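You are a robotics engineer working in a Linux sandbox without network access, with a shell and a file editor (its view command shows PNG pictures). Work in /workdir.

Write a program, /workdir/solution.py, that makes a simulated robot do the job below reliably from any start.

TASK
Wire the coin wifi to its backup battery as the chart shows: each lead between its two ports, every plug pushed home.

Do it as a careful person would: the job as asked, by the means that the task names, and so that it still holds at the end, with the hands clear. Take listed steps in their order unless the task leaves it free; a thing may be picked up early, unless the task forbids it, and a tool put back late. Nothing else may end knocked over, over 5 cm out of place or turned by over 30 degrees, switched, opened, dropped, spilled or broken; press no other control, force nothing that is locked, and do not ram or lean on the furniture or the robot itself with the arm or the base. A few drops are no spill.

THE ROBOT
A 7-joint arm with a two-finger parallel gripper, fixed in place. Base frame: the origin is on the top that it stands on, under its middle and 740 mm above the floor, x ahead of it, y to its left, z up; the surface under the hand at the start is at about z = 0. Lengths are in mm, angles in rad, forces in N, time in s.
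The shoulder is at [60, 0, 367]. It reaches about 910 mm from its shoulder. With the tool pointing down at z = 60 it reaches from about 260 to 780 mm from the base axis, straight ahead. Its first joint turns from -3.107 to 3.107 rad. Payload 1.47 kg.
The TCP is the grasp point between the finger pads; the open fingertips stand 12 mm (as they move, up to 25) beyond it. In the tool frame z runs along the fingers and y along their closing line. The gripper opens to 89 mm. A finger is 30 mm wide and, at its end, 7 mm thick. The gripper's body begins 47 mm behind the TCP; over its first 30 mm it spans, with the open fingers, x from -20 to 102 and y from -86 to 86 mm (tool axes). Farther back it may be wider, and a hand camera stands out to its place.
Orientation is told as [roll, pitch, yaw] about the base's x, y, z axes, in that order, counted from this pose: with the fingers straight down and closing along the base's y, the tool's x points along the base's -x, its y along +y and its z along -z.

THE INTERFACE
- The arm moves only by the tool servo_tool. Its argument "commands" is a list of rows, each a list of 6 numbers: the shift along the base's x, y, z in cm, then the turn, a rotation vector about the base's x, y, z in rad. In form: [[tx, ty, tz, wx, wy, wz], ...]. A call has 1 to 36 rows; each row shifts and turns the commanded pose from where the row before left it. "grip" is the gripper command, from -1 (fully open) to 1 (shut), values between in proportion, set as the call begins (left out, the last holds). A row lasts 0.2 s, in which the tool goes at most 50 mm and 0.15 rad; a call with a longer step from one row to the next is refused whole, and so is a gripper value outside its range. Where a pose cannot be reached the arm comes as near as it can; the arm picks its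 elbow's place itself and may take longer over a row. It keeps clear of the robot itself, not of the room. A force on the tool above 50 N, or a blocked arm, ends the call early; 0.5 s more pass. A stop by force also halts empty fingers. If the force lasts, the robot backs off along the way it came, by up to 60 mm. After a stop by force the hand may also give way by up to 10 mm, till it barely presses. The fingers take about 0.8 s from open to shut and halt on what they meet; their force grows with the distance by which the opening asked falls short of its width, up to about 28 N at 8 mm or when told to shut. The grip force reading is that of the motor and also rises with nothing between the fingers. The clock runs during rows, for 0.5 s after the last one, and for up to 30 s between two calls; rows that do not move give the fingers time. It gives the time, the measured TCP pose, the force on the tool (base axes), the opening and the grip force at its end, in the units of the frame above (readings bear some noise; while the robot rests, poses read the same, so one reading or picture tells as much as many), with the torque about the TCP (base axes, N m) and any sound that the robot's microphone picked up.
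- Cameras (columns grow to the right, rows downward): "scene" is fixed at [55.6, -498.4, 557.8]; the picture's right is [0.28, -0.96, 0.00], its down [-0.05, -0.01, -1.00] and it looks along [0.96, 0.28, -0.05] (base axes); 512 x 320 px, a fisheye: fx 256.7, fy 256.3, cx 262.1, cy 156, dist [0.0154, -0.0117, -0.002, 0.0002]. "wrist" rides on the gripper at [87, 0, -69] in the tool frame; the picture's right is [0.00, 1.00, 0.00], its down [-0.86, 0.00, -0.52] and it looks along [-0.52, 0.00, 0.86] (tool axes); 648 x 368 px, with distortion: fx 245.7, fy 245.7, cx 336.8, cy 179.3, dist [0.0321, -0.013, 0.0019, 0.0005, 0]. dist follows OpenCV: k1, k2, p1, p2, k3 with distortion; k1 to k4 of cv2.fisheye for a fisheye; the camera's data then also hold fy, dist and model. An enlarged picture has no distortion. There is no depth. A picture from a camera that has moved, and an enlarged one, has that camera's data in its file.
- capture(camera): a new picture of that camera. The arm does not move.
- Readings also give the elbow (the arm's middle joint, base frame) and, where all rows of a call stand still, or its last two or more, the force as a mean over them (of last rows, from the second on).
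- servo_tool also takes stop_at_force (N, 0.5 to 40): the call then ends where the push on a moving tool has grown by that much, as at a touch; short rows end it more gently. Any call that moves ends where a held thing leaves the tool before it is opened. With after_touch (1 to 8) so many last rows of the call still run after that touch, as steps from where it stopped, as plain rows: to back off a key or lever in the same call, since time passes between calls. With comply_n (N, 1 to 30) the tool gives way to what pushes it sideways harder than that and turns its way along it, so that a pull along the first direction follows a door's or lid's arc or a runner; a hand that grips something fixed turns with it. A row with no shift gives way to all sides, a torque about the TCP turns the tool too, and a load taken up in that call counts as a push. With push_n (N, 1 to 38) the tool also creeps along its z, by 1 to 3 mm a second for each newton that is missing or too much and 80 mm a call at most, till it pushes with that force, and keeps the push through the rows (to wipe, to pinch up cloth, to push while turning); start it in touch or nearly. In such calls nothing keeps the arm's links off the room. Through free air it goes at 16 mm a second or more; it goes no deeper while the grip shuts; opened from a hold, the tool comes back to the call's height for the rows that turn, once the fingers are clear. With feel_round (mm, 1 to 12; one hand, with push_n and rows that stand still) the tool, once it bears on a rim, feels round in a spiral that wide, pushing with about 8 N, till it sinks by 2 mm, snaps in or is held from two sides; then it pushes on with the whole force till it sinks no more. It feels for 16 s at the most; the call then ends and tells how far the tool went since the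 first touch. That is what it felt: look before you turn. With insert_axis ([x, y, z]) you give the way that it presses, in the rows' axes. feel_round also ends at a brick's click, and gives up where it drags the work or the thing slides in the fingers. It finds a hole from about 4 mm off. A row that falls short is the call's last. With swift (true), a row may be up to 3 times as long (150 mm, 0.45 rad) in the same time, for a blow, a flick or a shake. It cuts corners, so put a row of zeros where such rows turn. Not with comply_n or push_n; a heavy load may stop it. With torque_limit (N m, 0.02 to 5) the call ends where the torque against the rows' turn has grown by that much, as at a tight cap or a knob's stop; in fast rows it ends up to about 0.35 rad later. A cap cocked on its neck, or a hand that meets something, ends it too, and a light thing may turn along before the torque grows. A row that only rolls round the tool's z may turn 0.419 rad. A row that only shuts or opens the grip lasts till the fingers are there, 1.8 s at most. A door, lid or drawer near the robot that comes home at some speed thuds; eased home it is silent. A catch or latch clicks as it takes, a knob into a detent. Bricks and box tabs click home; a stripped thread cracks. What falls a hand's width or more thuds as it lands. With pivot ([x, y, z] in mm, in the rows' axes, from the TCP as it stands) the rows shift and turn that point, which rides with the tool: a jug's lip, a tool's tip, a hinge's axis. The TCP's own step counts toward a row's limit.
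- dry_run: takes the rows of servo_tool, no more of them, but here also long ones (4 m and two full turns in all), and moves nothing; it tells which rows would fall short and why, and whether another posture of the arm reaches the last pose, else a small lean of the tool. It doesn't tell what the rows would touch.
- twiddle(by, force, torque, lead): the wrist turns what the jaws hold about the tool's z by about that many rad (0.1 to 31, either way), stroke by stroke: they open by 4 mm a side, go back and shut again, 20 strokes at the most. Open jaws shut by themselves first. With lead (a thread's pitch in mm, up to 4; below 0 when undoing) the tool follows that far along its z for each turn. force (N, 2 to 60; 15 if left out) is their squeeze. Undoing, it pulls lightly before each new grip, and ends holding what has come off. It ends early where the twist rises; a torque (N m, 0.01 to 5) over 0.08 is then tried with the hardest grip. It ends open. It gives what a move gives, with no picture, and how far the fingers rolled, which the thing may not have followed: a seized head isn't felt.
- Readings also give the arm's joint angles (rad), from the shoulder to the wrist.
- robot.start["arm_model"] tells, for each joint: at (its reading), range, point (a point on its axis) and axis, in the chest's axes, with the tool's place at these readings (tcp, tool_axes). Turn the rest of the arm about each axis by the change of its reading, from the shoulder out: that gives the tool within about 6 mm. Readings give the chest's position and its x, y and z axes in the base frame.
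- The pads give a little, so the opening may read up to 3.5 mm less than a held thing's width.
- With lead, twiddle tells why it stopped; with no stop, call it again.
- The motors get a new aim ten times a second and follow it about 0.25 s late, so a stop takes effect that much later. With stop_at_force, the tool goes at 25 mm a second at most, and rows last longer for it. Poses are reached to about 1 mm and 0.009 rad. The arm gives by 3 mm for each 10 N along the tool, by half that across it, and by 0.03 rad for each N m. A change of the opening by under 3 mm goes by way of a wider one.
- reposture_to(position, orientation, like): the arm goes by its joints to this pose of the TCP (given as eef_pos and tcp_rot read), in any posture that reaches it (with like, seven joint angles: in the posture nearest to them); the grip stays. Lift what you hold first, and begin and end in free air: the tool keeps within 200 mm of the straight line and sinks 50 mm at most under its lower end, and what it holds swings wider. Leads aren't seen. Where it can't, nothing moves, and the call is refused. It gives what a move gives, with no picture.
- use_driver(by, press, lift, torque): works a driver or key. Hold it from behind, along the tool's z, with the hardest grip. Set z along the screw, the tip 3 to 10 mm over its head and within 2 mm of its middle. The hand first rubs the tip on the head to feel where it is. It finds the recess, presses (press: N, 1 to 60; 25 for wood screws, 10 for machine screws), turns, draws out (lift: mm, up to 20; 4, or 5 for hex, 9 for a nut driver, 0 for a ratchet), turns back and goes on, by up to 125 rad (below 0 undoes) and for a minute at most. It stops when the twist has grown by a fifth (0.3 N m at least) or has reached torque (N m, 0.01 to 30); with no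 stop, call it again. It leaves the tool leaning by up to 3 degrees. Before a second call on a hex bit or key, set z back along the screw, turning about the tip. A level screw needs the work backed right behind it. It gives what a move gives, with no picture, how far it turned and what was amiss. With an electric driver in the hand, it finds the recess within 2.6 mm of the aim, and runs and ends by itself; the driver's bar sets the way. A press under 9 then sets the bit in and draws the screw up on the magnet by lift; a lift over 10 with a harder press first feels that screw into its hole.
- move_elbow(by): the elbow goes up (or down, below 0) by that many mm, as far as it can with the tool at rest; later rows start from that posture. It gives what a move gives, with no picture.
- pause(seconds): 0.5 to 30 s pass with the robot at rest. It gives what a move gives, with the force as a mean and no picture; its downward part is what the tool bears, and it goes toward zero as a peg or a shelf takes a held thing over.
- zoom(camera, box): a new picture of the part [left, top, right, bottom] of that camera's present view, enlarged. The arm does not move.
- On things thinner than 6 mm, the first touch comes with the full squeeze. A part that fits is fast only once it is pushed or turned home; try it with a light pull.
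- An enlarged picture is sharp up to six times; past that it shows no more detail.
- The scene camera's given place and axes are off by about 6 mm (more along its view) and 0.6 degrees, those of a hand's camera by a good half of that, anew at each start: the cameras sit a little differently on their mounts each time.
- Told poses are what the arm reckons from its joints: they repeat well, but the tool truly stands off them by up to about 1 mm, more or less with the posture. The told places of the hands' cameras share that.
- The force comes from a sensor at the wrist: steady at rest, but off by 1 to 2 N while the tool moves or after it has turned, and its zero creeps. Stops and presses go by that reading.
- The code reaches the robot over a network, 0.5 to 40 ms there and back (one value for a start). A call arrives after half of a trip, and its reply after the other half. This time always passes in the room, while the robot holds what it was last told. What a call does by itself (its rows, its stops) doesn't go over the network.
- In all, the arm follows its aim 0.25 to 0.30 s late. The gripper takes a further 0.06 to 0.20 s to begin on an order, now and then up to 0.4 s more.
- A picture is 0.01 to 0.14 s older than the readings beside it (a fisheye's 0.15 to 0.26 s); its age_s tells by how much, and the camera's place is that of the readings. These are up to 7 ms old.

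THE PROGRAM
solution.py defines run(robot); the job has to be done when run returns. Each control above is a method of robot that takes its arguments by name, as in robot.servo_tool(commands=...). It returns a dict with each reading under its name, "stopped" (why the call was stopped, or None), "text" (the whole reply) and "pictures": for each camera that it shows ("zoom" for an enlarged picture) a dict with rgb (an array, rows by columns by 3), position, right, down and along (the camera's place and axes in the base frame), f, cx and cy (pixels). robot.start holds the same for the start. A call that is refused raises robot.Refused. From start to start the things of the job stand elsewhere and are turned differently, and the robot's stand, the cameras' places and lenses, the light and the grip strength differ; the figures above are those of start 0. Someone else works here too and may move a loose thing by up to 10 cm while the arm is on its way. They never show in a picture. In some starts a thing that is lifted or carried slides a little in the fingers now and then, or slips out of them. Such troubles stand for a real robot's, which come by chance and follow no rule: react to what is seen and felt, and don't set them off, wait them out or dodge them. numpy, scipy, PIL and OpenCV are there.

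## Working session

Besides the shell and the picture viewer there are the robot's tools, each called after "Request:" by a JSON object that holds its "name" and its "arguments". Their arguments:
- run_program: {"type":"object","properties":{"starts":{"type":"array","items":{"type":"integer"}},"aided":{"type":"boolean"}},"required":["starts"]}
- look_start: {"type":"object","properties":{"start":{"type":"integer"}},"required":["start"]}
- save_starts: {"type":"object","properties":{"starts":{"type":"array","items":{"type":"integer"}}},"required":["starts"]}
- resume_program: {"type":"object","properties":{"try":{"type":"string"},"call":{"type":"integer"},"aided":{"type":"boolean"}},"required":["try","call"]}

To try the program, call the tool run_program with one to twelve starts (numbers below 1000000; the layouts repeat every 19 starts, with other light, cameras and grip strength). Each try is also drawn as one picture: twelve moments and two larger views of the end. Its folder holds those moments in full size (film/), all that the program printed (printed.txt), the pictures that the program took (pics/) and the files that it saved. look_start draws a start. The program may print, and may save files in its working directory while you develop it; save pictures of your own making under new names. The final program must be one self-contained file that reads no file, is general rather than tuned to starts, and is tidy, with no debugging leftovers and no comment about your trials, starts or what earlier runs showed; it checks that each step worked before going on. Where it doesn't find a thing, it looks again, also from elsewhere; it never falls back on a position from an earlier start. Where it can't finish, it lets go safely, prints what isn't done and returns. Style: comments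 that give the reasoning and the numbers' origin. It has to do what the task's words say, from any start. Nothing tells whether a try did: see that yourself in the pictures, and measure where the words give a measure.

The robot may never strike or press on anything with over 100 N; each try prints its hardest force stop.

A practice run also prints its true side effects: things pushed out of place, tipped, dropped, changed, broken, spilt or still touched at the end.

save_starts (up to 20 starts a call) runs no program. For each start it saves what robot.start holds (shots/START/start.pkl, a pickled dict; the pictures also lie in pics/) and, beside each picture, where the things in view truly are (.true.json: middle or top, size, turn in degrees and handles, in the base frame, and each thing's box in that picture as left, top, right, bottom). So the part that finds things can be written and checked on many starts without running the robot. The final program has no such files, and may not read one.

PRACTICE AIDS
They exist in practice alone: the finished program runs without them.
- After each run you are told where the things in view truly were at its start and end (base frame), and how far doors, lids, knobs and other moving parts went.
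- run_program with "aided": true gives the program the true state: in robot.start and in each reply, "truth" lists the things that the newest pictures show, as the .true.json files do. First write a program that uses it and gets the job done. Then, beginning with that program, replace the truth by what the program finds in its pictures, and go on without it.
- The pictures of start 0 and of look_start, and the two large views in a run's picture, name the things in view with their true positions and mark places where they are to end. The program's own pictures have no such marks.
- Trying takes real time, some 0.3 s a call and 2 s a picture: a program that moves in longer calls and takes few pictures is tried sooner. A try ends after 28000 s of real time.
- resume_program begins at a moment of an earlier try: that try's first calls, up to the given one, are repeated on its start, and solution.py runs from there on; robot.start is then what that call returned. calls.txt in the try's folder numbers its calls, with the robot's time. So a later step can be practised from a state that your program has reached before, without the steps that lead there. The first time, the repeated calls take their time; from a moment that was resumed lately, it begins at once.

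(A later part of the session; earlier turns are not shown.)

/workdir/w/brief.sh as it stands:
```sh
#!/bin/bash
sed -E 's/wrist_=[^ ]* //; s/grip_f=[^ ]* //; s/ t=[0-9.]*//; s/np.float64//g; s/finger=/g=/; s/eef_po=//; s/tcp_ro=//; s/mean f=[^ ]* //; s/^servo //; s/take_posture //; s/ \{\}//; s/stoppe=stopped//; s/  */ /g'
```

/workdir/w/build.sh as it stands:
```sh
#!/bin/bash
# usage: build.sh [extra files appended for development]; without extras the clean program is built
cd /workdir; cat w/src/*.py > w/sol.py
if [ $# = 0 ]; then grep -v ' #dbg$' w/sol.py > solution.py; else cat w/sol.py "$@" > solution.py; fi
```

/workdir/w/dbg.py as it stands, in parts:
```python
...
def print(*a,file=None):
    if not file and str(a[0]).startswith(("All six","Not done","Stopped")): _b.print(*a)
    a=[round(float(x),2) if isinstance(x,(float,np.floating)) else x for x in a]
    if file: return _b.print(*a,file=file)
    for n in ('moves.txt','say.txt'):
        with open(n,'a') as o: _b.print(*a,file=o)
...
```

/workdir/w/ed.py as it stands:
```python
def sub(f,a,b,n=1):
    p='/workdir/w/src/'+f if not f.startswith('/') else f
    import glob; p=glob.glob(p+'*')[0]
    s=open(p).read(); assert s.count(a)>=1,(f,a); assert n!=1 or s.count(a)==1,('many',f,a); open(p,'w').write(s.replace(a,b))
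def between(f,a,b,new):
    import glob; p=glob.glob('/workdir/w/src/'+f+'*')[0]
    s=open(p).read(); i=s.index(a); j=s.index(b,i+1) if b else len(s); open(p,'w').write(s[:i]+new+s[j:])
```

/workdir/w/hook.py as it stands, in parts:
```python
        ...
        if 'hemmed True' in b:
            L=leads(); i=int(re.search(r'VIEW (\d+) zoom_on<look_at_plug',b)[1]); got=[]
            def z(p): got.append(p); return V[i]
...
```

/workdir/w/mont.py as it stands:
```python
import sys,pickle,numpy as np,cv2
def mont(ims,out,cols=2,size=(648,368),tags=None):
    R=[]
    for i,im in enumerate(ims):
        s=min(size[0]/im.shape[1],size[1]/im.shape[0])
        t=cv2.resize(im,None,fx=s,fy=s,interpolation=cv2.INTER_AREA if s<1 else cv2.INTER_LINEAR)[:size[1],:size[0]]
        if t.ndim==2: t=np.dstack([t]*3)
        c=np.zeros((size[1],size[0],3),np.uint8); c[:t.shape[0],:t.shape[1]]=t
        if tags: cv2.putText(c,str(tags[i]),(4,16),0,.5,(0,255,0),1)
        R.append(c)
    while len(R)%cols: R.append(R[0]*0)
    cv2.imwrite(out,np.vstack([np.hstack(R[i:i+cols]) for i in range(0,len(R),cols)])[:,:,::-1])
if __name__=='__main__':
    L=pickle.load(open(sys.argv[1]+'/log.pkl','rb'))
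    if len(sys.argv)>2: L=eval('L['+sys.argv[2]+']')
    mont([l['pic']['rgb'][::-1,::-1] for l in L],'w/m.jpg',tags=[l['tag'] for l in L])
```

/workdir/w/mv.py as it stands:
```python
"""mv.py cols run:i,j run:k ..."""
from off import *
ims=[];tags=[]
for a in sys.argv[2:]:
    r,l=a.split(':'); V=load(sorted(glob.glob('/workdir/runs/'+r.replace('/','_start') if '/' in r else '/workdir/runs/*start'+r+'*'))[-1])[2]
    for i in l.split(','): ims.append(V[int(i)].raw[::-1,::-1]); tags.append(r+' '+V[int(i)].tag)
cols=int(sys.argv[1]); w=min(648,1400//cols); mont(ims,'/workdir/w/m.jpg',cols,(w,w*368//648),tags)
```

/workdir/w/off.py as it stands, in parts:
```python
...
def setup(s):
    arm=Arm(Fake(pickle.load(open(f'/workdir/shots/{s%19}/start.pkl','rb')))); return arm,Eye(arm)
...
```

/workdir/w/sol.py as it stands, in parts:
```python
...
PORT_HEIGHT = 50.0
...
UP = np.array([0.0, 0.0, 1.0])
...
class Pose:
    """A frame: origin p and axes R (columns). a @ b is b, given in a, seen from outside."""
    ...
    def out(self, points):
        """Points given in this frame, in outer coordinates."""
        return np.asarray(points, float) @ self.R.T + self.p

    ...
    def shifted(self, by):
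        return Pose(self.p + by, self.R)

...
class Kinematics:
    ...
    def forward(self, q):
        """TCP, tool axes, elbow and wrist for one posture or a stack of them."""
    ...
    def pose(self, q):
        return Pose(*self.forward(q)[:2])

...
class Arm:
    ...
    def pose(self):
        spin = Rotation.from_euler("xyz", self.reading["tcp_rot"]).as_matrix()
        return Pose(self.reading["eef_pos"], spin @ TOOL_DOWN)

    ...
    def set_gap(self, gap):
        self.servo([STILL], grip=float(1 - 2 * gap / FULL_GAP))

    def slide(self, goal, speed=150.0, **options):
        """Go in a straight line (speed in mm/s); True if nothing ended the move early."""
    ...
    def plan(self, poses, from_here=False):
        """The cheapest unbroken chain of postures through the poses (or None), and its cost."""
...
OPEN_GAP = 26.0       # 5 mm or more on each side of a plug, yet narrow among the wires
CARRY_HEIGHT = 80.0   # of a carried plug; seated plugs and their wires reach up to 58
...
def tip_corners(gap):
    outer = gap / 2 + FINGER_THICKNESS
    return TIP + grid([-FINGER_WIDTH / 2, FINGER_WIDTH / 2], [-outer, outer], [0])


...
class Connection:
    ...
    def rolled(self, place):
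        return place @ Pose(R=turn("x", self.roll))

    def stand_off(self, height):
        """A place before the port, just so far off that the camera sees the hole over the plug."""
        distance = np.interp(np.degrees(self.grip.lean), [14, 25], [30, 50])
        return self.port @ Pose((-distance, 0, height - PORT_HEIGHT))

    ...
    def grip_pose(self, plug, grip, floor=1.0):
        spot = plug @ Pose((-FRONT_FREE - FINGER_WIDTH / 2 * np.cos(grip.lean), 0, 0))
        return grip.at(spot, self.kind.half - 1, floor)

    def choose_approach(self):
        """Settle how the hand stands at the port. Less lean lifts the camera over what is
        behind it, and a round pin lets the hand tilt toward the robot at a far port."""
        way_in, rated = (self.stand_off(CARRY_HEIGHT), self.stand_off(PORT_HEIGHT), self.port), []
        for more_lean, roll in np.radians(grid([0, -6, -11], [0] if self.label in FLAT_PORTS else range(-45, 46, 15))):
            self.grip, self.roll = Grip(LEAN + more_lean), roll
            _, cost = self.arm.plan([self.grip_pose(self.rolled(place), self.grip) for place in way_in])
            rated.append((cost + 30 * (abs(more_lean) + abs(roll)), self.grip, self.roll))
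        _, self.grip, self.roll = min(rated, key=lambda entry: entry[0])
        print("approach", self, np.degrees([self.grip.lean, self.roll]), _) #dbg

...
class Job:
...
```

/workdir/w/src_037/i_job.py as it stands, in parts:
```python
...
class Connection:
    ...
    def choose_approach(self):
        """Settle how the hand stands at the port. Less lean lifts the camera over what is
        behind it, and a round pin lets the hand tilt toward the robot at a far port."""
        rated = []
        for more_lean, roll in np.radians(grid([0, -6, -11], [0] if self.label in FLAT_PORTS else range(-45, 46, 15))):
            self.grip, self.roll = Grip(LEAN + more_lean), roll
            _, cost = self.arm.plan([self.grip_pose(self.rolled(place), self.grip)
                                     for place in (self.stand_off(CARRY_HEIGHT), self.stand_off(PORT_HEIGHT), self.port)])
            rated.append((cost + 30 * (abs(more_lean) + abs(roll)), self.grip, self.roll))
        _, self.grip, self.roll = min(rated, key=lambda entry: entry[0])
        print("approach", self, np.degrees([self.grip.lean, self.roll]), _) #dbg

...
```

```bash
cd /workdir/w && python3 - <<'E'
from ed import *
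sub('i_job','''        way_in, rated = (self.stand_off(CARRY_HEIGHT), self.stand_off(PORT_HEIGHT), self.port), []
''','''        rated = []
''')
sub('i_job','''            _, cost = self.arm.plan([self.grip_pose(self.rolled(place), self.grip) for place in way_in])
''','''            way_in = (self.stand_off(CARRY_HEIGHT), self.stand_off(PORT_HEIGHT), self.port)
            _, cost = self.arm.plan([self.grip_pose(self.rolled(place), self.grip) for place in way_in])
''')
E
./build.sh w/dbg.py; grep -n -B14 -A4 "a move ended early" ../runs/038_start9501/moves.txt | ./brief.sh | cut -c1-330
```

```text
427-swing<swing [ 0.76 0.45 0.85 2.39 0.88 -0.23 0.83] [101.2,526.5,165.0] [-0.538,-0.255,2.921] force=[-0.2,-0.2,0.1] g=26.4 joint =[0.771,0.445,0.838,2.388,0.876,-0.218,0.838]
428-swing<swing [ 0. 1.04 1.54 2.24 2.05 -0.85 -0.56] [166.0,379.5,171.4] [-0.161,-0.349,2.707] force=[-0.4,-0.4,-0.5] g=26.4 joint =[0.0,1.03,1.534,2.238,2.051,-0.84,-0.557]
429-swing<travel [ 0.15 1.12 1.46 2.5 2. -0.78 -0.56] [39.5,293.6,112.4] [-0.01,-0.422,3.013] force=[-0.3,-0.2,-0.3] g=26.4 joint =[0.15,1.115,1.459,2.496,2.012,-0.77,-0.574]
430-take<advance [ 0.26 1.09 1.26 2.49 1.89 -0.63 -0.52] [38.6,292.0,60.2] [-0.009,-0.416,3.014] force=[-0.6,-0.1,0.0] g=26.4 joint =[0.262,1.077,1.262,2.492,1.894,-0.62,-0.529]
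431-servo settle<zoom [38.8,292.1,60.2] [-0.009,-0.416,3.014] force=[-0.5,-0.2,0.1] g=26.4 joint =[0.262,1.077,1.262,2.492,1.894,-0.62,-0.529]
432-VIEW 75 zoom_on<take
433-both 1.0 [ 10.76 296.15 5.46] [ -0.15 0.02 172.45]
434-servo slide<close_on [37.8,292.5,48.7] [0.002,-0.434,3.011] force=[-0.4,-0.1,-0.2] g=26.4 joint =[0.272,1.112,1.223,2.47,1.88,-0.613,-0.552]
435-servo slide<close_on {'stop_at_force': 6} [38.0,292.2,30.7] [0.002,-0.434,3.011] force=[-0.1,-0.3,-0.1] g=26.4 joint =[0.311,1.117,1.161,2.463,1.824,-0.572,-0.522]
436-servo set_gap<close_on {'grip': 1.0} [38.1,292.1,30.8] [0.002,-0.434,3.011] force=[-0.3,-0.3,0.1] g=13.3 joint =[0.311,1.117,1.161,2.463,1.824,-0.571,-0.522]
437-closed False 13.3
438-servo slide<follow {'stop_at_force': 5.0} [39.1,292.0,104.0] [0.002,-0.434,3.011] force=[0.0,0.2,-0.4] g=13.3 joint =[0.166,1.096,1.412,2.478,2.042,-0.733,-0.623]
439-glide<follow [ 0.31 1.12 1.16 2.46 1.82 -0.57 -0.52] [38.4,292.2,31.0] [0.002,-0.434,3.011] force=[0.2,0.3,-0.1] g=13.3 joint =[0.314,1.11,1.157,2.461,1.833,-0.565,-0.527]
440-glide<follow [ 0.49 0.85 0.98 2.55 1.63 -0.3 -0.23] stoppe=the force on the tool passed its limit at 50 N (the readings are from after the sto [39.0,291.4,29.0] [-0.023,-0.412,3.025] force=[-0.2,0.2,0.6] g=13.3 joint =[0.358,1.023,1.124,2.498,1.805,-0.487,-0.466] stops =1,the hardest at 50 N
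441:blue lead to coin box POWER: a move ended early: the force on the tool passed its limit at 50 N (the readings are from after the stop); the commanded pose is now the measured one
442-servo set_gap<release {'grip': 0.4157303370786517} [39.0,291.4,29.1] [-0.023,-0.412,3.023] force=[-0.1,0.6,0.4] g=26.0 joint =[0.358,1.025,1.124,2.496,1.805,-0.487,-0.468] stops =1,the hardest at 50 N
443-servo slide<release {'stop_at_force': 8} [38.7,290.9,58.9] [-0.023,-0.412,3.023] force=[0.1,-0.1,-0.1] g=26.0 joint =[0.278,1.023,1.239,2.506,1.908,-0.564,-0.536] stops =1,the hardest at 50 N
444-servo slide<rise {'stop_at_force': 8} [38.9,291.0,111.8] [-0.023,-0.412,3.023] force=[0.1,-0.2,0.0] g=26.0 joint =[0.159,1.028,1.436,2.505,2.066,-0.698,-0.616] stops =1,the hardest at 50 N
445-swing<travel [ 0.26 1.03 1.66 2.53 1.99 -0.74 -0.64] [-25.5,320.0,166.6] [-0.263,-0.368,-2.867] force=[-0.1,-0.1,0.2] g=26.0 joint =[0.262,1.03,1.665,2.531,1.995,-0.738,-0.641] stops =1,the hardest at 50 N
--
462-swing<swing [ 0.68 0.58 0.93 2.47 0.72 -0.5 0.32] [112.7,516.3,150.4] [-0.632,0.156,-2.914] force=[0.3,-0.1,-0.1] g=26.0 joint =[0.695,0.572,0.916,2.466,0.716,-0.489,0.332] stops =1,the hardest at 50 N
463-swing<swing [-0.01 1.34 1.62 2.27 1.83 -1.12 -0.42] [174.2,360.4,155.8] [-0.098,-0.325,2.672] force=[-0.2,0.3,-0.1] g=26.0 joint =[-0.021,1.29,1.6,2.274,1.857,-1.077,-0.435] stops =1,the hardest at 50 N
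464-swing<travel [ 0.14 1.42 1.54 2.54 1.78 -1.06 -0.42] [37.6,291.9,112.3] [-0.014,-0.403,3.039] force=[0.3,0.4,-0.1] g=26.0 joint =[0.138,1.367,1.532,2.532,1.815,-1.005,-0.436] stops =1,the hardest at 50 N
465-take<advance [ 0.23 1.21 1.31 2.51 1.77 -0.75 -0.45] [38.2,292.0,60.2] [-0.019,-0.406,3.042] force=[0.0,0.1,-0.1] g=26.0 joint =[0.23,1.18,1.307,2.512,1.787,-0.723,-0.471] stops =1,the hardest at 50 N
466-servo settle<zoom [37.8,291.7,59.9] [-0.019,-0.406,3.042] force=[-0.1,-0.1,0.1] g=26.0 joint =[0.232,1.178,1.306,2.513,1.785,-0.723,-0.468] stops =1,the hardest at 50 N
467-VIEW 79 zoom_on<take
468-both 1.0 [ 10.89 294.66 4.81] [ -0.88 0.51 173.34]
469-servo slide<close_on [38.5,291.4,52.5] [-0.003,-0.44,3.03] force=[0.2,0.1,0.1] g=26.0 joint =[0.216,1.222,1.281,2.485,1.801,-0.721,-0.524] stops =1,the hardest at 50 N
470-servo slide<close_on {'stop_at_force': 6} [38.4,290.9,34.2] [-0.003,-0.438,3.03] force=[0.0,0.1,0.0] g=26.0 joint =[0.248,1.229,1.222,2.477,1.747,-0.686,-0.501] stops =1,the hardest at 50 N
471-servo set_gap<close_on {'grip': 1.0} [38.4,290.9,34.2] [-0.003,-0.438,3.03] force=[0.0,-0.1,-0.1] g=13.3 joint =[0.248,1.229,1.222,2.477,1.747,-0.686,-0.501] stops =1,the hardest at 50 N
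472-closed 1 13.3
473-servo slide<follow {'stop_at_force': 5.0} [39.0,291.9,104.2] [0.003,-0.434,3.033] force=[0.1,0.2,0.0] g=13.3 joint =[0.154,1.197,1.445,2.482,1.969,-0.824,-0.588] stops =1,the hardest at 50 N
474-glide<follow [ 0.25 1.23 1.22 2.48 1.75 -0.69 -0.5 ] [37.7,291.5,34.4] [-0.005,-0.438,3.03] force=[-0.1,0.5,0.2] g=13.3 joint =[0.257,1.206,1.215,2.477,1.761,-0.665,-0.504] stops =1,the hardest at 50 N
475-glide<follow [ 0.43 0.92 1.04 2.56 1.57 -0.37 -0.21] stoppe=the force on the tool passed its limit at 64 N (the readings are from after the sto [37.8,291.7,29.4] [-0.052,-0.4,3.035] force=[-0.7,0.6,0.4] g=13.3 joint =[0.384,0.956,1.11,2.545,1.733,-0.424,-0.367] stops =2,the hardest at 64 N
476:blue lead to coin box POWER: a move ended early: the force on the tool passed its limit at 64 N (the readings are from after the stop); the commanded pose is now the measured one
477-servo set_gap<release {'grip': 0.4157303370786517} [38.1,290.8,29.8] [-0.051,-0.398,3.035] force=[1.6,0.1,4.2] g=26.0 joint =[0.384,0.951,1.108,2.548,1.73,-0.422,-0.36] stops =2,the hardest at 64 N
478-servo slide<release {'stop_at_force': 8} [37.6,289.3,58.4] [-0.052,-0.402,3.035] force=[0.0,0.0,0.0] g=26.0 joint =[0.284,0.967,1.237,2.552,1.859,-0.511,-0.466] stops =2,the hardest at 64 N
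479-servo slide<rise {'stop_at_force': 8} [37.2,290.0,111.2] [-0.052,-0.402,3.035] force=[0.1,0.1,0.1] g=26.0 joint =[0.152,0.993,1.449,2.541,2.035,-0.661,-0.572] stops =2,the hardest at 64 N
480-swing<travel [ 0.16 0.98 1.51 2.55 1.98 -0.62 -0.55] [21.0,312.0,126.1] [-0.159,-0.412,3.131] force=[0.0,0.1,0.0] g=26.0 joint =[0.168,0.979,1.511,2.55,1.984,-0.625,-0.55] stops =2,the hardest at 64 N
```

```bash
cd /workdir/w && cat > t_dip.py <<'E'
from off import *
import re,collections
arm,eye=setup(0); out=collections.defaultdict(list)
for f in sorted(sum((glob.glob(f'/workdir/runs/{p}/moves.txt') for p in sys.argv[1:]),[])):
    q=None
    for n,l in enumerate(open(f)):
        m=re.search(r'joint =\[([^\]]*)\]',l)
        if not m: continue
        now=np.array(m.group(1).split(','),float)
        if l.startswith('take_posture') and q is not None:
            goal=np.array(re.search(r'\[([^\]]*)\]',l).group(1).split(),float)
            P,A,_,_=arm.kin.forward(np.linspace(q,goal,21))
            tips=(P[:,None]+tip_corners(26)@A.transpose(0,2,1))[...,2].min(1)
            dev=np.linalg.norm(P-np.linspace(P[0],P[-1],21),axis=1).max()
            out[l.split()[1]].append((tips.min(),min(tips[0],tips[-1])-tips.min(),dev,np.abs(goal-q).max(),f.split('/')[-2],n))
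        q=now
for k,v in out.items():
    print(k,len(v))
    for name,key in (('lowest',lambda e:e[0]),('dip',lambda e:-e[1]),('dev',lambda e:-e[2])):
        print('  ',name,[(round(a),round(b),round(c),round(d,2),e,n) for a,b,c,d,e,n in sorted(v,key=key)[:3]])
E
python3 t_dip.py '03[4-8]_*' | sed 's/np.float64//g'
```

```text
swing<travel 4014
   lowest [(76, 5, 23, (0.87), '035_start4025', 126), (76, 4, 22, (0.71), '035_start7601', 135), (76, 5, 46, (0.94), '036_start7645', 202)]
   dip [(84, 37, 79, (1.64), '038_start9526', 322), (145, 35, 97, (5.56), '038_start9509', 327), (82, 35, 90, (1.82), '034_start4035', 422)]
   dev [(163, 0, 150, (1.78), '034_start5024', 340), (82, 17, 149, (1.75), '038_start9506', 411), (163, 0, 148, (1.73), '035_start7608', 348)]
take<advance 324
   lowest [(24, 0, 1, (0.12), '036_start7626', 262), (24, 0, 1, (0.13), '036_start7635', 77), (25, 0, 1, (0.18), '038_start9513', 135)]
   dip [(25, 0, 1, (0.12), '034_start4025', 75), (31, 0, 1, (0.12), '034_start4025', 124), (28, 0, 2, (0.24), '034_start4025', 389)]
   dev [(29, 0, 18, (0.51), '038_start9507', 1343), (30, 0, 17, (0.88), '038_start9526', 363), (29, 0, 16, (0.68), '034_start5024', 400)]
follow<carry 93
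   lowest [(6, 0, 15, (0.96), '034_start5025', 307), (8, 0, 9, (0.65), '034_start5025', 306), (66, 0, 1, (0.14), '034_start4025', 703)]
   dip [(72, 3, 5, (0.83), '034_start4031', 71), (72, 2, 4, (0.32), '034_start4035', 159), (73, 2, 3, (0.2), '034_start4036', 459)]
   dev [(74, 0, 30, (1.19), '034_start4031', 69), (75, 0, 16, (0.9), '034_start4033', 339), (6, 0, 15, (0.96), '034_start5025', 307)]
swing<swing 292
   lowest [(78, 0, 73, (1.06), '035_start7609', 109), (79, 0, 69, (1.0), '034_start4030', 328), (79, 0, 65, (0.99), '036_start7602', 328)]
   dip [(112, 37, 61, (1.18), '038_start9510', 346), (84, 31, 49, (1.11), '038_start9501', 462), (99, 31, 53, (1.4), '038_start9501', 427)]
   dev [(259, 0, 132, (1.47), '035_start7607', 391), (260, 0, 132, (1.47), '035_start7607', 388), (259, 0, 121, (2.01), '035_start7606', 278)]
take<move_by_plug 9
   lowest [(27, 0, 2, (0.19), '038_start9507', 1272), (28, 0, 12, (0.54), '034_start4035', 424), (28, 0, 6, (0.31), '038_start9526', 324)]
   dip [(28, 0, 2, (0.33), '034_start4034', 401), (28, 0, 12, (0.54), '034_start4035', 424), (28, 0, 1, (0.18), '035_start7608', 356)]
   dev [(28, 0, 12, (0.54), '034_start4035', 424), (28, 0, 6, (0.31), '038_start9526', 324), (29, 0, 5, (0.25), '038_start9507', 1293)]
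follow<move_by_plug 4
   lowest [(18, 4, 9, (0.41), '034_start4035', 434), (22, 0, 1, (0.14), '034_start4034', 411), (24, 0, 1, (0.14), '034_start4034', 413)]
   dip [(18, 4, 9, (0.41), '034_start4035', 434), (24, 0, 1, (0.16), '034_start4035', 436), (24, 0, 1, (0.14), '034_start4034', 413)]
   dev [(18, 4, 9, (0.41), '034_start4035', 434), (24, 0, 1, (0.14), '034_start4034', 413), (24, 0, 1, (0.16), '034_start4035', 436)]
follow<advance 225
   lowest [(1, 0, 19, (1.1), '035_start7609', 311), (1, 0, 5, (0.37), '035_start7614', 338), (1, 0, 9, (0.64), '035_start7609', 310)]
   dip [(58, 17, 20, (0.92), '036_start7626', 607), (63, 11, 17, (0.48), '036_start7626', 758), (63, 11, 15, (0.49), '036_start7615', 314)]
   dev [(66, 6, 38, (0.9), '036_start7607', 698), (66, 8, 37, (0.96), '036_start7607', 449), (69, 5, 35, (0.89), '036_start7607', 571)]
glide<follow 168
   lowest [(-15, 0, 4, (0.3), '038_start9501', 439), (-14, 0, 4, (0.3), '038_start9501', 474), (0, 0, 1, (0.17), '038_start9507', 892)]
   dip [(71, 2, 5, (0.29), '038_start9507', 478), (73, 2, 3, (0.23), '038_start9526', 388), (72, 2, 3, (0.31), '038_start9526', 385)]
   dev [(50, 0, 8, (0.38), '038_start9507', 895), (26, 0, 6, (0.3), '038_start9507', 894), (73, 0, 5, (0.33), '037_start7607', 49)]
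```

```bash
cd /workdir/w && grep -vE "^(top|both|held|port|miss|push|closed|towed|approach|row|servo|take_posture|VIEW [0-9]+ (look_over|measure|line_up|pull_wire|zoom_on<take|find|zoom_on<look_at_port))" ../runs/038_start9507/moves.txt | sed -E 's/np.float64//g; s/Grip\(lean=//; s/roll=//; s/flip=//; s/zoom_on<look_at_plug//; s/  */ /g; s/False/F/g; s/True/T/g; s/ lead to//' | cut -c1-130 | awk '/^==/{printf "\n"} {printf "%s | ",$0}' | cut -c1-330
```

```text
VIEW 0 __init__<run | move by clearing blue coin box POWER [ -43.67 -254.08 6.5 ] | move by wire 73 (0.6981317007977318), (0.0), F) [ -43.67 -254.08 6.5 ] [-190.87 -169.04 6.5 ]  | wire 0.45 -0.08 2.7 | 
== red battery 12 V 2 | VIEW 17  | hemmed F covered F chain T [-121.47 218.72 6.6 ] 85.5 | cover F F F | 
== red router POWER 1 | VIEW 23  | hemmed F covered F chain T [-170.48 -172.35 6.97] -95.71 | cover F F F | move by wire 294 (0.3490658503988659), (0.0), T) [-170.48 -172.35 6.97] [-170.44 -2.35 6.5 ]  | wire -2.52 0.06 2.4 | move by clearing yellow router LAN [-54.8 155.68 7.5 ] | move by wire 271 (0.0), (0.0), F) [-54.8 155.68
== red router POWER 1 | VIEW 30  | hemmed F covered F chain T [-130.75 227.21 6.69] 48.69 | cover F F F | 
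== yellow router LAN 2 | VIEW 38  | hemmed T covered F chain T [-144.88 64.19 8.44] 57.77 | cover F F F | VIEW 39 would_hook<advance | hook 16 19 F | yellow router LAN: the plug slipped out of the fingers | 
== yellow router LAN 2 | VIEW 45  | hemmed F covered F chain T [-132.68 60.74 8.67] 45.99 | cover F F F | yellow router LAN: the fingers closed to 16.8 mm, which is not the plug's width | 
== yellow router LAN 2 | VIEW 51  | hemmed F covered F chain T [-130.55 57.39 8.09] 43.3 | cover F F F | 
== yellow coin box DATA 1 | VIEW 59  | hemmed F covered F chain T [-272.81 -277.85 7.5 ] -90.6 | cover F F F | 
== blue battery 5 V 2 | VIEW 65  | hemmed F covered F chain F [-130.15 415.63 6.88] 112.51 | cover F F F | move by wire 87 (0.6981317007977318), (0.0), F) [-130.15 415.63 6.88] [-215.19 268.43 6.5 ]  | wire -0.17 -0.09 2.7 | 
== blue battery 5 V 2 | VIEW 71  | hemmed F covered F chain F [-248.86 276.73 7. ] 146.68 | cover F F F | move by plug (0.6981317007977318), (0.0), F) [-248.86 276.73 7. ] [-248.89 156.73 6.5 ] | 
== blue battery 5 V 2 | VIEW 78  | hemmed F covered F chain T [-259.27 162.07 6.79] 92.93 | cover F F F | 
== blue coin box POWER 1 | VIEW 84  | hemmed F covered F chain T [-233.68 -184.17 7.05] -121.15 | cover F F F | blue coin box POWER: the fingers met something on their way down | 
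== blue coin box POWER 1 | VIEW 88  | hemmed F covered F chain T [-233.25 -184.97 6.9 ] -120.37 | cover F F F | blue coin box POWER: the fingers met something on their way down | 
== blue coin box POWER 1 | VIEW 95  | hemmed F covered F chain T [-233.12 -183.5 6.83] -121.92 | cover F F F | move by wire 305 (0.6981317007977318), (0.0), F) [-233.12 -183.5 6.83] [-275.61 -109.88 6.5 ]  | blue coin box POWER: the wire is not where it was seen | 
== blue coin box POWER 1 | VIEW 102  | hemmed F covered F chain T [-233.09 -184.85 6.89] -120.45 | cover F F F | blue coin box POWER: the fingers met something on their way down | 
== blue coin box POWER 1 | VIEW 106  | hemmed F covered F chain T [-233.4 -183.59 6.83] -121.91 | cover F F F | blue coin box POWER: the fingers met something on their way down | 
== blue coin box POWER 1 | VIEW 113  | hemmed F covered F chain T [-233.53 -184.29 7.04] -121.17 | cover F F F | move by wire 247 (0.6981317007977318), (0.0), T) [-233.53 -184.29 7.04] [-233.5 -64.29 6.5 ]  | wire 1.3 -0.02 2.7 | 
== blue coin box POWER 1 | VIEW 117  | hemmed F covered T chain T [-156.65 -127.43 6.82] -112.07 | cover T F F | move by wire 281 (0.0), (0.0), F) [-156.65 -127.43 6.82] [-199.13 -53.81 6.5 ]  | wire 1.83 0.01 3.6 | 
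== blue coin box POWER 1 | VIEW 121  | hemmed F covered F chain T [-129.55 -92.43 6.87] -91.5 | cover F F F | in port blue coin box POWER 1.0 [-0.44 -0.09 0.01] 0.43 | in port yellow coin box DATA 1.0 [-0.04 0.43 0.01] 0.67 | in port yellow router LAN 1.0 [0.25 0.22 0.01] 0.68 | in port red router POWER 0.0 [28.28 -0. 0.01] 0.91
== red battery 12 V 2 | VIEW 135  | hemmed T covered F chain T [-297.19 232.03 6.62] 178.38 | cover F F F | VIEW 136 would_hook<advance | hook 7 36 T | move by wire 56 (0.0), (0.0), F) [-297.19 232.03 6.62] [-254.71 158.41 6.5 ]  | wire -0.62 0.02 3.3 | 
== red battery 12 V 2 | VIEW 143  | hemmed F covered F chain F [-105.04 164.13 7.39] -134.42 | cover F F F | move by wire 60 (0.0), (0.0), F) [-105.04 164.13 7.39] [-80.02 207.42 6.5 ]  | wire 0.08 0.0 2.7 | 
== red battery 12 V 2 | VIEW 150  | hemmed F covered F chain T [-279.32 174.37 6.8 ] -149.0 | cover F F F | 
== red router POWER 0 | in port red router POWER 0.0 [27.72 -0. 0.01] 0.91 | red router POWER: the plug is not on the table, and its wire is out of reach | 
== red router POWER 0 | in port red router POWER 0.0 [27.81 0. 0.01] 0.91 | red router POWER: the plug is not on the table, and its wire is out of reach | 
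== red router POWER 0 | in port red router POWER 0.0 [28.48 -0. 0.01] 0.91 | red router POWER: the plug is not on the table, and its wire is out of reach | 
== red router POWER 0 | in port red router POWER 0.0 [27.6 0. 0.01] 0.91 | red router POWER: the plug is not on the table, and its wire is out of reach | 
== red router POWER 0 | in port red router POWER 0.0 [27.8 -0. 0.01] 0.91 | red router POWER: the plug is not on the table, and its wire is out of reach | 
== red router POWER 0 | in port red router POWER 0.0 [28.24 0. 0.01] 0.91 | red router POWER: the plug is not on the table, and its wire is out of reach | 
== red router POWER 0 | in port red router POWER 0.0 [27.83 -0. 0.01] 0.91 | red router POWER: the plug is not on the table, and its wire is out of reach | 
== red router POWER 0 | in port red router POWER 0.0 [27.62 -0. 0.01] 0.91 | red router POWER: the plug is not on the table, and its wire is out of reach | in port blue coin box POWER 1.0 [-0.87 -0.19 0.02] 0.43 | in port yellow coin box DATA 1.0 [-0.29 0.16 0.02] 0.66 | in port yellow router LAN 1.0 [0.19 0.19 0.01] 0.68 | in p
== red router POWER 0 | in port red router POWER 0.0 [27.85 -0. 0.01] 0.92 | red router POWER: the plug is not on the table, and its wire is out of reach | 
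== red router POWER 0 | in port red router POWER 0.0 [27.84 -0. 0.01] 0.91 | red router POWER: the plug is not on the table, and its wire is out of reach | 
== red router POWER 0 | in port red router POWER 0.0 [27.85 0. 0.01] 0.91 | red router POWER: the plug is not on the table, and its wire is out of reach | 
== red router POWER 0 | in port red router POWER 0.0 [27.84 0. 0.01] 0.91 | red router POWER: the plug is not on the table, and its wire is out of reach | 
== red router POWER 0 | in port red router POWER 0.0 [27.9 0. 0.01] 0.91 | red router POWER: the plug is not on the table, and its wire is out of reach | 
== red router POWER 0 | in port red router POWER 0.0 [27.85 0. 0.01] 0.91 | move by wire 86 (0.6981317007977318), (0.0), T) [-102.97 104.88 6. ] [-146.27 129.89 6.5 ]  | wire 0.14 0.18 13.2 | 
== red router POWER 1 | VIEW 246  | hemmed F covered F chain F [-114.29 170.56 8.36] -139.38 | cover F F F | move by plug (0.0), (0.0), T) [-114.29 170.56 8.36] [-187.91 128.08 6.5 ] | red router POWER: two looks at the plug disagree | 
== red router POWER 1 | VIEW 250  | hemmed F covered F chain F [-114.59 172.69 7.36] -155.74 | cover F F F | move by plug (0.0), (0.0), T) [-114.59 172.69 7.36] [-188.22 130.2 6.5 ] | in port blue coin box POWER 1.0 [-0.66 -0.28 0.02] 0.43 | in port yellow coin box DATA 1.0 [-0.31 0.46 0.01] 0.66 | in port yellow router LAN 1.0 
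== red router POWER 1 | VIEW 259  | hemmed F covered F chain T [-187. 131.08 7.32] -122.27 | cover F F F | in port blue coin box POWER 1.0 [-0.61 -0.29 0.02] 0.43 | in port yellow coin box DATA 1.0 [0.01 0.27 0.01] 0.65 | in port yellow router LAN 1.0 [0.41 0.1 0.01] 0.68 | in port red router POWER 1.0 [0.22 0.41 0. ] 0.64 | in 
```

```bash
cd /workdir/w && f=../runs/038_start9507/moves.txt; grep -n "pop" $f | ./brief.sh | cut -c1-260; echo; grep -n -B4 -m1 "fingers met" $f | ./brief.sh | cut -c1-300; echo; grep -n -B8 -m1 "slipped" $f | ./brief.sh | cut -c1-260; python3 mv.py 3 038/9507:83,84,85,86,113,115,117,119,121
```

```text
138:swing<travel [-1.38 -0.51 0.29 2.54 0.07 1.13 1.99] [201.8,-280.8,310.0] [0.002,0.084,-0.003] force=[-1.1,0.6,-4.0] g=25.5 joint =[-1.358,-0.504,0.274,2.541,0.063,1.129,1.997] heard=pop
680:swing<travel [-1.45 -0.52 0.36 2.54 0.11 1.13 1.95] [201.4,-280.7,309.3] [-0.003,0.087,0.0] force=[0.5,0.9,-0.9] g=25.5 joint =[-1.429,-0.52,0.34,2.546,0.094,1.126,1.963] heard=pop

523-VIEW 85 zoom_on<take
524-both 0.99 [ 56.81 -634.09 6.42] [ -0.82 0.69 -121.07]
525-servo slide<close_on [70.8,-610.5,52.0] [-0.003,-0.435,-2.115] force=[-2.0,0.8,-7.4] g=26.1 joint =[-1.763,1.196,0.703,1.316,1.745,-0.869,1.592]
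526-servo slide<close_on {'stop_at_force': 6} in row 5: the force on the tool changed by as much as was asked; the comman [70.5,-612.0,41.8] [-0.005,-0.44,-2.116] force=[0.0,0.3,0.9] g=26.1 joint =[-1.749,1.216,0.686,1.299,1.733,-0.857,1.606]
527:blue lead to coin box POWER: the fingers met something on their way down

229-servo settle<zoom [131.5,-408.7,60.3] [-0.003,-0.394,1.013] force=[1.4,-0.3,4.6] g=26.1 joint =[-1.489,0.555,-0.005,2.128,0.33,0.808,0.365]
230-VIEW 40 zoom_on<take
231-both 0.93 [ 145.78 -385.29 7.83] [ 0.25 1.43 58.4 ]
232-servo slide<close_on [131.0,-409.0,52.0] [-0.002,-0.436,1.021] force=[1.5,-0.7,4.3] g=26.1 joint =[-1.504,0.602,-0.002,2.082,0.335,0.85,0.344]
233-servo slide<close_on {'stop_at_force': 6} [131.0,-409.7,33.9] [-0.002,-0.436,1.021] force=[-0.2,0.2,0.1] g=26.1 joint =[-1.504,0.651,0.002,2.066,0.344,0.817,0.332]
234-servo set_gap<close_on {'grip': 1.0} [130.8,-412.4,37.5] [-0.005,-0.435,1.023] force=[-0.7,-1.2,7.7] g=15.6 joint =[-1.506,0.646,0.0,2.061,0.344,0.826,0.332]
235-closed True 15.6
236-servo slide<follow {'stop_at_force': 5.0} in row 2: the held thing left the tool; the commanded pose is now the measu [131.1,-409.5,66.6] [-0.002,-0.434,1.014] force=[-0.1,-0.3,0.0] g=0.0 joint =[-1.494,0.564,-0.014,2.091,0.337,0.876,0.353]
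237:yellow lead to router LAN: the plug slipped out of the fingers
```

View /workdir/w/m.jpg

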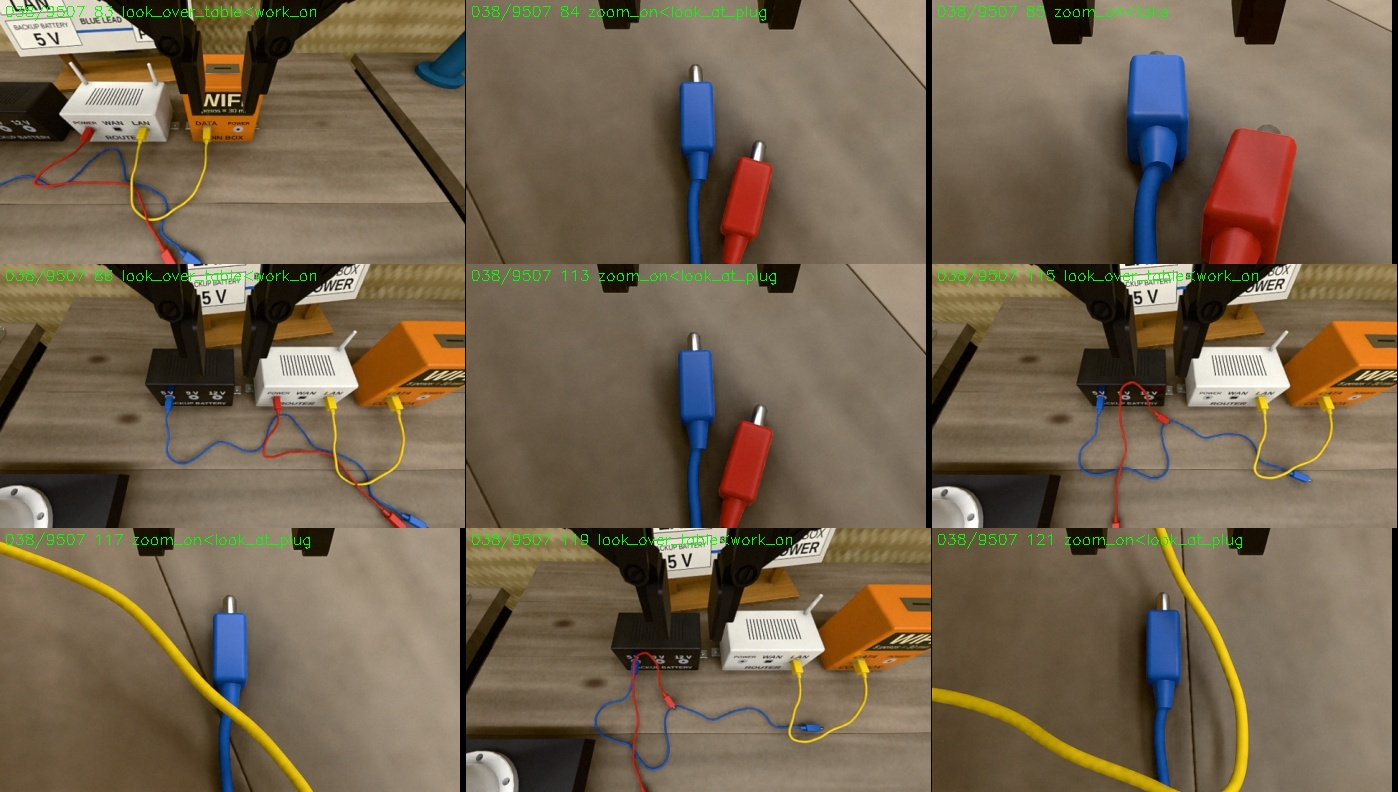

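```bash
cd /workdir/w && f=../runs/038_start9507/moves.txt; sed -n '118,139p' $f | ./brief.sh | sed -E 's/joint =[^ ]*//' | cut -c1-200; echo; sed -n '661,681p' $f | ./brief.sh | sed -E 's/joint =[^ ]*//'| cut -c1-200; python3 mv.py 3 038/9507:21,24,25,110,114,115
```

```text
settle<zoom [122.0,-615.9,123.9] [0.0,0.159,-1.657] force=[1.8,0.6,6.8] g=26.1 
VIEW 23 zoom_on<look_at_plug
top 0.99 [ 0.02 -1.57 0.47]
hemmed False covered False chain True [-170.48 -172.35 6.97] -95.71
cover False False False
move by wire 294 Grip(lean=(0.3490658503988659), roll=(0.0), flip=True) [-170.48 -172.35 6.97] [-170.44 -2.35 6.5 ] 
swing<travel [-1.36 0.28 0.04 2.36 0.23 0.81 0.35] [178.4,-342.6,112.0] [0.002,-0.349,1.29] force=[1.9,0.0,5.2] g=26.1 
settle<zoom [178.5,-342.7,112.1] [0.0,-0.349,1.29] force=[1.6,-0.1,5.2] g=26.1 
VIEW 24 pull_wire<move_by_wire
slide<touch_down [177.0,-341.9,43.3] [0.002,-0.347,1.346] force=[1.9,0.0,5.6] g=26.1 
slide<touch_down {'stop_at_force': 3} in row 8: the force on the tool changed by as much as was asked; the comman [176.9,-341.8,29.0] [0.002,-0.347,1.346] force=[-0.1,0.0,0.6] g=26.1 
slide<touch_down [176.9,-341.8,29.0] [0.002,-0.347,1.346] force=[0.0,0.2,0.5] g=26.1 
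set_gap<pull_wire {'grip': 1.0} [176.9,-341.7,28.9] [0.002,-0.347,1.346] force=[0.4,0.0,0.3] g=2.4 
wire -2.52 0.06 2.4
slide<pull_wire [176.8,-342.1,37.7] [0.002,-0.347,1.346] force=[-0.1,0.1,-0.4] g=2.4 
slide<pull_wire {'stop_at_force': 5.0} in row 5: the force on the tool changed by as much as was asked; the comman [178.2,-216.1,38.2] [0.0,-0.347,1.346] force=[1.7,-2.4,0.7] g=2.4 
towed 2.4
set_gap<release {'grip': 0.4157303370786517} [177.0,-216.0,37.1] [0.0,-0.347,1.346] force=[0.2,-0.1,0.3] g=25.5 
slide<release [174.1,-227.1,70.3] [0.0,-0.345,1.346] force=[0.2,-0.2,0.2] g=25.5 
slide<rise [174.9,-228.7,110.3] [0.002,-0.34,1.34] force=[4.5,-4.2,-5.2] g=26.4 
swing<travel [-1.38 -0.51 0.29 2.54 0.07 1.13 1.99] [201.8,-280.8,310.0] [0.002,0.084,-0.003] force=[-1.1,0.6,-4.0] g=25.5  heard=pop
settle<look [201.9,-280.8,309.9] [0.003,0.084,-0.002] force=[-1.1,0.5,-4.5] g=25.5 

top 1.0 [-0.43 -0.6 0.54]
hemmed False covered False chain True [-233.53 -184.29 7.04] -121.17
cover False False False
move by wire 247 Grip(lean=(0.6981317007977318), roll=(0.0), flip=True) [-233.53 -184.29 7.04] [-233.5 -64.29 6.5 ] 
swing<travel [-1.63 0.76 0.18 1.58 0.27 1.12 -0.93] [181.9,-532.0,117.5] [-0.462,0.045,2.423] force=[3.7,-0.7,15.2] g=26.1 
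swing<travel [-1.63 0.65 0.15 1.87 0.61 1.06 0.7 ] [216.2,-466.5,112.3] [0.002,-0.695,0.524] force=[2.2,-1.6,9.1] g=26.1 
settle<zoom [216.5,-466.4,112.1] [0.002,-0.695,0.527] force=[2.4,-1.4,8.9] g=26.1 
VIEW 114 pull_wire<move_by_wire
slide<touch_down [216.4,-467.0,43.0] [-0.002,-0.695,0.508] force=[2.3,-1.3,8.9] g=26.1 
slide<touch_down {'stop_at_force': 3} in row 8: the force on the tool changed by as much as was asked; the comman [216.5,-467.3,28.9] [-0.002,-0.695,0.508] force=[-0.4,0.2,0.5] g=26.1 
slide<touch_down [216.5,-467.3,29.0] [-0.002,-0.695,0.508] force=[-0.1,0.3,0.4] g=26.1 
set_gap<pull_wire {'grip': 1.0} [216.4,-467.3,29.0] [-0.002,-0.695,0.508] force=[-0.4,0.0,0.7] g=2.7 
wire 1.3 -0.02 2.7
slide<pull_wire [216.7,-467.0,37.5] [-0.002,-0.695,0.508] force=[0.1,-0.1,0.2] g=2.7 
slide<pull_wire {'stop_at_force': 5.0} [216.6,-347.6,37.1] [-0.002,-0.695,0.508] force=[-0.1,-1.0,-0.3] g=2.7 
towed 2.7
set_gap<release {'grip': 0.4157303370786517} [216.5,-347.7,37.1] [0.0,-0.695,0.508] force=[-0.4,-0.4,-0.4] g=25.5 
slide<release [196.7,-357.9,63.9] [0.0,-0.693,0.506] force=[1.3,-1.0,-1.9] g=25.2 
slide<rise [198.5,-357.9,109.7] [0.007,-0.687,0.499] force=[4.6,-4.9,-10.0] g=24.9 
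swing<travel [-1.45 -0.52 0.36 2.54 0.11 1.13 1.95] [201.4,-280.7,309.3] [-0.003,0.087,0.0] force=[0.5,0.9,-0.9] g=25.5  heard=pop
settle<look [201.6,-280.9,309.2] [-0.002,0.087,0.002] force=[0.3,0.6,-0.8] g=25.5 
```

View /workdir/w/m.jpg

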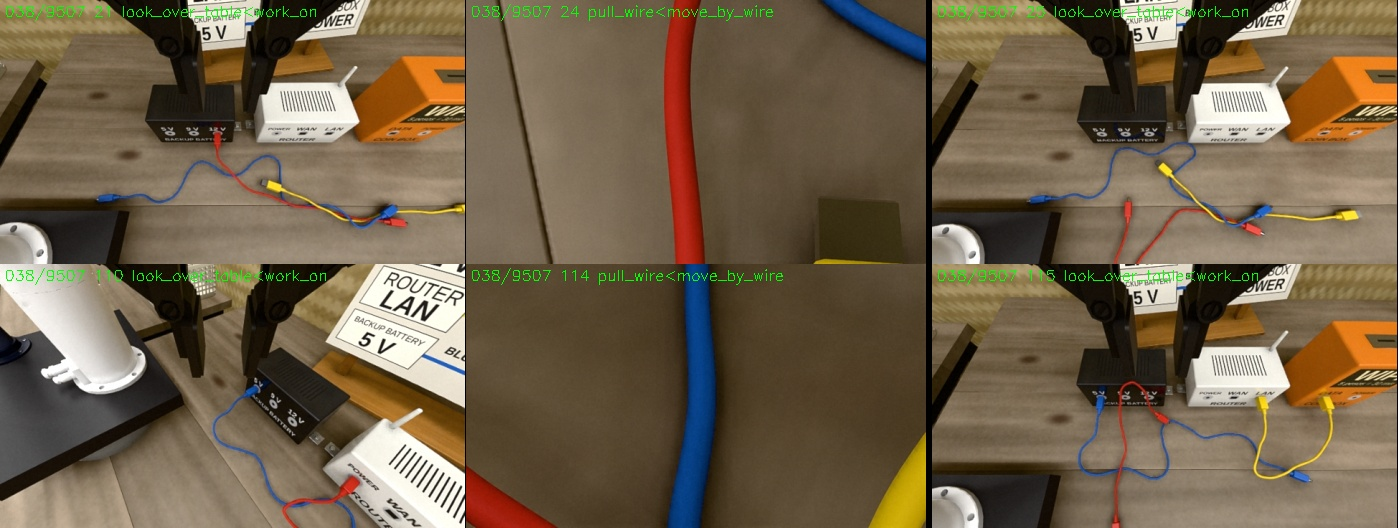

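```bash
cd /workdir/w && f=../runs/038_start9507/moves.txt; grep -E "^VIEW (15[0-9]|16[0-2]|23[4-9]|24[0-9]) " $f | tr '\n' ';' | sed 's/VIEW //g; s/<[a-z_]*//g'; python3 mv.py 3 038/9507:130,150,154,156,158,246
```

```text
150 zoom_on;151 zoom_on;152 measure_held;153 line_up;154 look_over_table;155 look_over_table;156 look_over_table;157 look_over_table;158 look_over_table;159 zoom_on;160 look_over_table;161 look_over_table;162 look_over_table;234 look_over_table;235 look_over_table;236 zoom_on;237 look_over_table;238 look_over_table;239 look_over_table;240 look_over_table;241 look_over_table;242 zoom_on;243 pull_wire;244 look_over_table;245 look_over_table;246 zoom_on;247 zoom_on;248 look_over_table;249 look_over_table;
```

View /workdir/w/m.jpg

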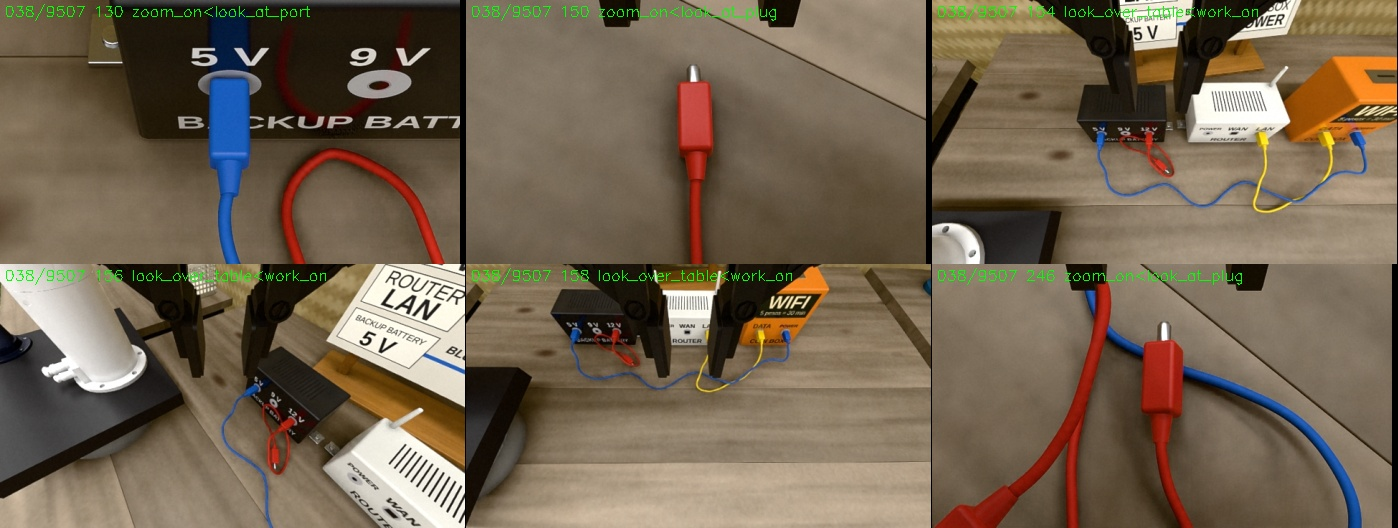

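```bash
cd /workdir/w && cat callno.py mkres.py; python3 callno.py 038_start9507 24; python3 callno.py 038_start9507 114; head -3 ../runs/038_start9507/calls.txt | cut -c1-200; grep -c "OVER" ../runs/03[4-8]*/say.txt | grep -v ":0"
```

```text
"""callno.py NNN_startS view..."""
from off import *
d='/workdir/runs/'+sys.argv[1]; V=load(d)[2]; C=[l.split() for l in open(d+'/calls.txt')]
for i in sys.argv[2:]:
    t=V[int(i)].e['t']; print(V[int(i)].tag,t,[' '.join(c) for c in C if abs(float(c[1])-t)<0.35])
"""mkres.py NNN_startS homeflags -> res.py"""
from off import *
arm,eye,V,fr=load('/workdir/runs/'+sys.argv[1])
L=lambda P:f'Pose({P.p.tolist()},np.array({P.R.tolist()}))'
open('res.py','w').write(f'''
# ---- development only: resume with the calibration of the earlier try
def _survey(s):
    s.fronts={{{','.join(f'"{n}":{L(P)}' for n,P in fr.items())}}}
    s.eye.mount_error={L(eye.mount_error)}; s.eye.gains=np.array({eye.gains.tolist()})
    for c,h in zip(s.connections,"{sys.argv[2]}"):
        s.arm.room.set_devices(s.fronts, [o.port for o in s.connections if o is not c]); c.choose_approach(); c.home=c.snapped=h=="1"
Job.survey=_survey
''')
24 pull_wire<move_by_wire 153.4 ['96 153.4 s servo_tool', '97 153.4 s zoom']
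114 pull_wire<move_by_wire 833.4 ['521 833.4 s servo_tool', '522 833.4 s zoom']
1 1.6 s servo_tool
2 4.4 s reposture_to
3 5.9 s servo_tool
../runs/034_start4036/say.txt:1
../runs/034_start5024/say.txt:1
../runs/035_start7608/say.txt:1
../runs/038_start9508/say.txt:2
```

```bash
cd /workdir/w && cat > x_snag.py <<'E'

def run(robot):
    import builtins
    job=Job(robot); arm=job.arm
    def show(tag):
        builtins.print(tag,arm.pose.p,arm.force,arm.gap,bool(arm.reading['stopped']),arm.sounds)
        cv2.imwrite(f'x_{tag}_w.png',np.asarray(robot.capture(camera='wrist')['pictures']['wrist']['rgb'])[::-1,::-1,::-1])
    show('0')
    arm.set_gap(OPEN_GAP); show('1')
    arm.slide(arm.aim @ Pose((0, 0, -35)),stop_at_force=3); show('2')
    arm.slide(arm.aim.shifted(UP*80),stop_at_force=3); show('3')
    cv2.imwrite(f'x_3_s.png',np.asarray(robot.capture(camera='scene')['pictures']['scene']['rgb'])[...,::-1])
    arm.set_gap(70); show('4')
    arm.slide(arm.aim.shifted(UP*60),stop_at_force=3); show('5')
    arm.set_gap(0); show('6')
    arm.slide(arm.aim.shifted(UP*60),stop_at_force=3); show('7')
E
./build.sh w/x_snag.py
```

```text
(no output)
```

Request:
{"name": "resume_program", "arguments": {"try": "038_start9507", "call": 103, "aided": true}}

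```text
start 9507: the program crashed; ended at 166 s after 0 calls; force stops 0; side effects: net red lead is still touched; picture: runs/039_start9507/film.png
truly, at the start (base frame, mm): red lead middle [154.0, -451.0, 4.0]; red plug middle [167.0, -249.0, 7.0], turned -2.0 degrees; red plug middle [142.0, -652.0, 7.0], turned -2.0 degrees; yellow lead middle [155.0, -577.0, 4.0]; yellow plug middle [194.0, -399.0, 8.0], turned -28.0 degrees; yellow plug middle [145.0, -764.0, 8.0], turned -11.0 degrees; blue lead middle [205.0, -370.0, 2.0]; blue plug middle [166.0, -51.0, 7.0], turned 7.0 degrees; blue plug middle [245.0, -690.0, 7.0], turned 7.0 degrees; wiring chart middle [557.0, -384.0, 175.0], turned -81.0 degrees
truly, at the end (base frame, mm): red lead middle [173.0, -303.0, 21.0]; red plug middle [275.0, -266.0, 50.0], turned -103.0 degrees; red plug middle [116.0, -477.0, 7.0], turned -15.0 degrees; yellow lead middle [143.0, -470.0, 4.0]; yellow plug middle [223.0, -307.0, 8.0], turned -46.0 degrees; yellow plug middle [134.0, -660.0, 8.0], turned 5.0 degrees; blue lead middle [210.0, -288.0, 3.0]; blue plug middle [166.0, -51.0, 7.0], turned 6.0 degrees; blue plug middle [140.0, -496.0, 10.0], turned 24.0 degrees; wiring chart middle [557.0, -384.0, 175.0], turned -81.0 degrees
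Traceback (most recent call last):
  File "solution.py", line 1919, in run
    job=Job(robot); arm=job.arm
  File "solution.py", line 1751, in __init__
    self.eye = Eye(self.arm)
               ~~~^^^^^^^^^^
  File "solution.py", line 632, in __init__
    self.first = View(self, arm.robot.start["pictures"]["wrist"], arm.pose, arm.gap)
                            ~~~~~~~~~~~~~~~~~~~~~~~~~~~^^^^^^^^^
KeyError: 'wrist'
```

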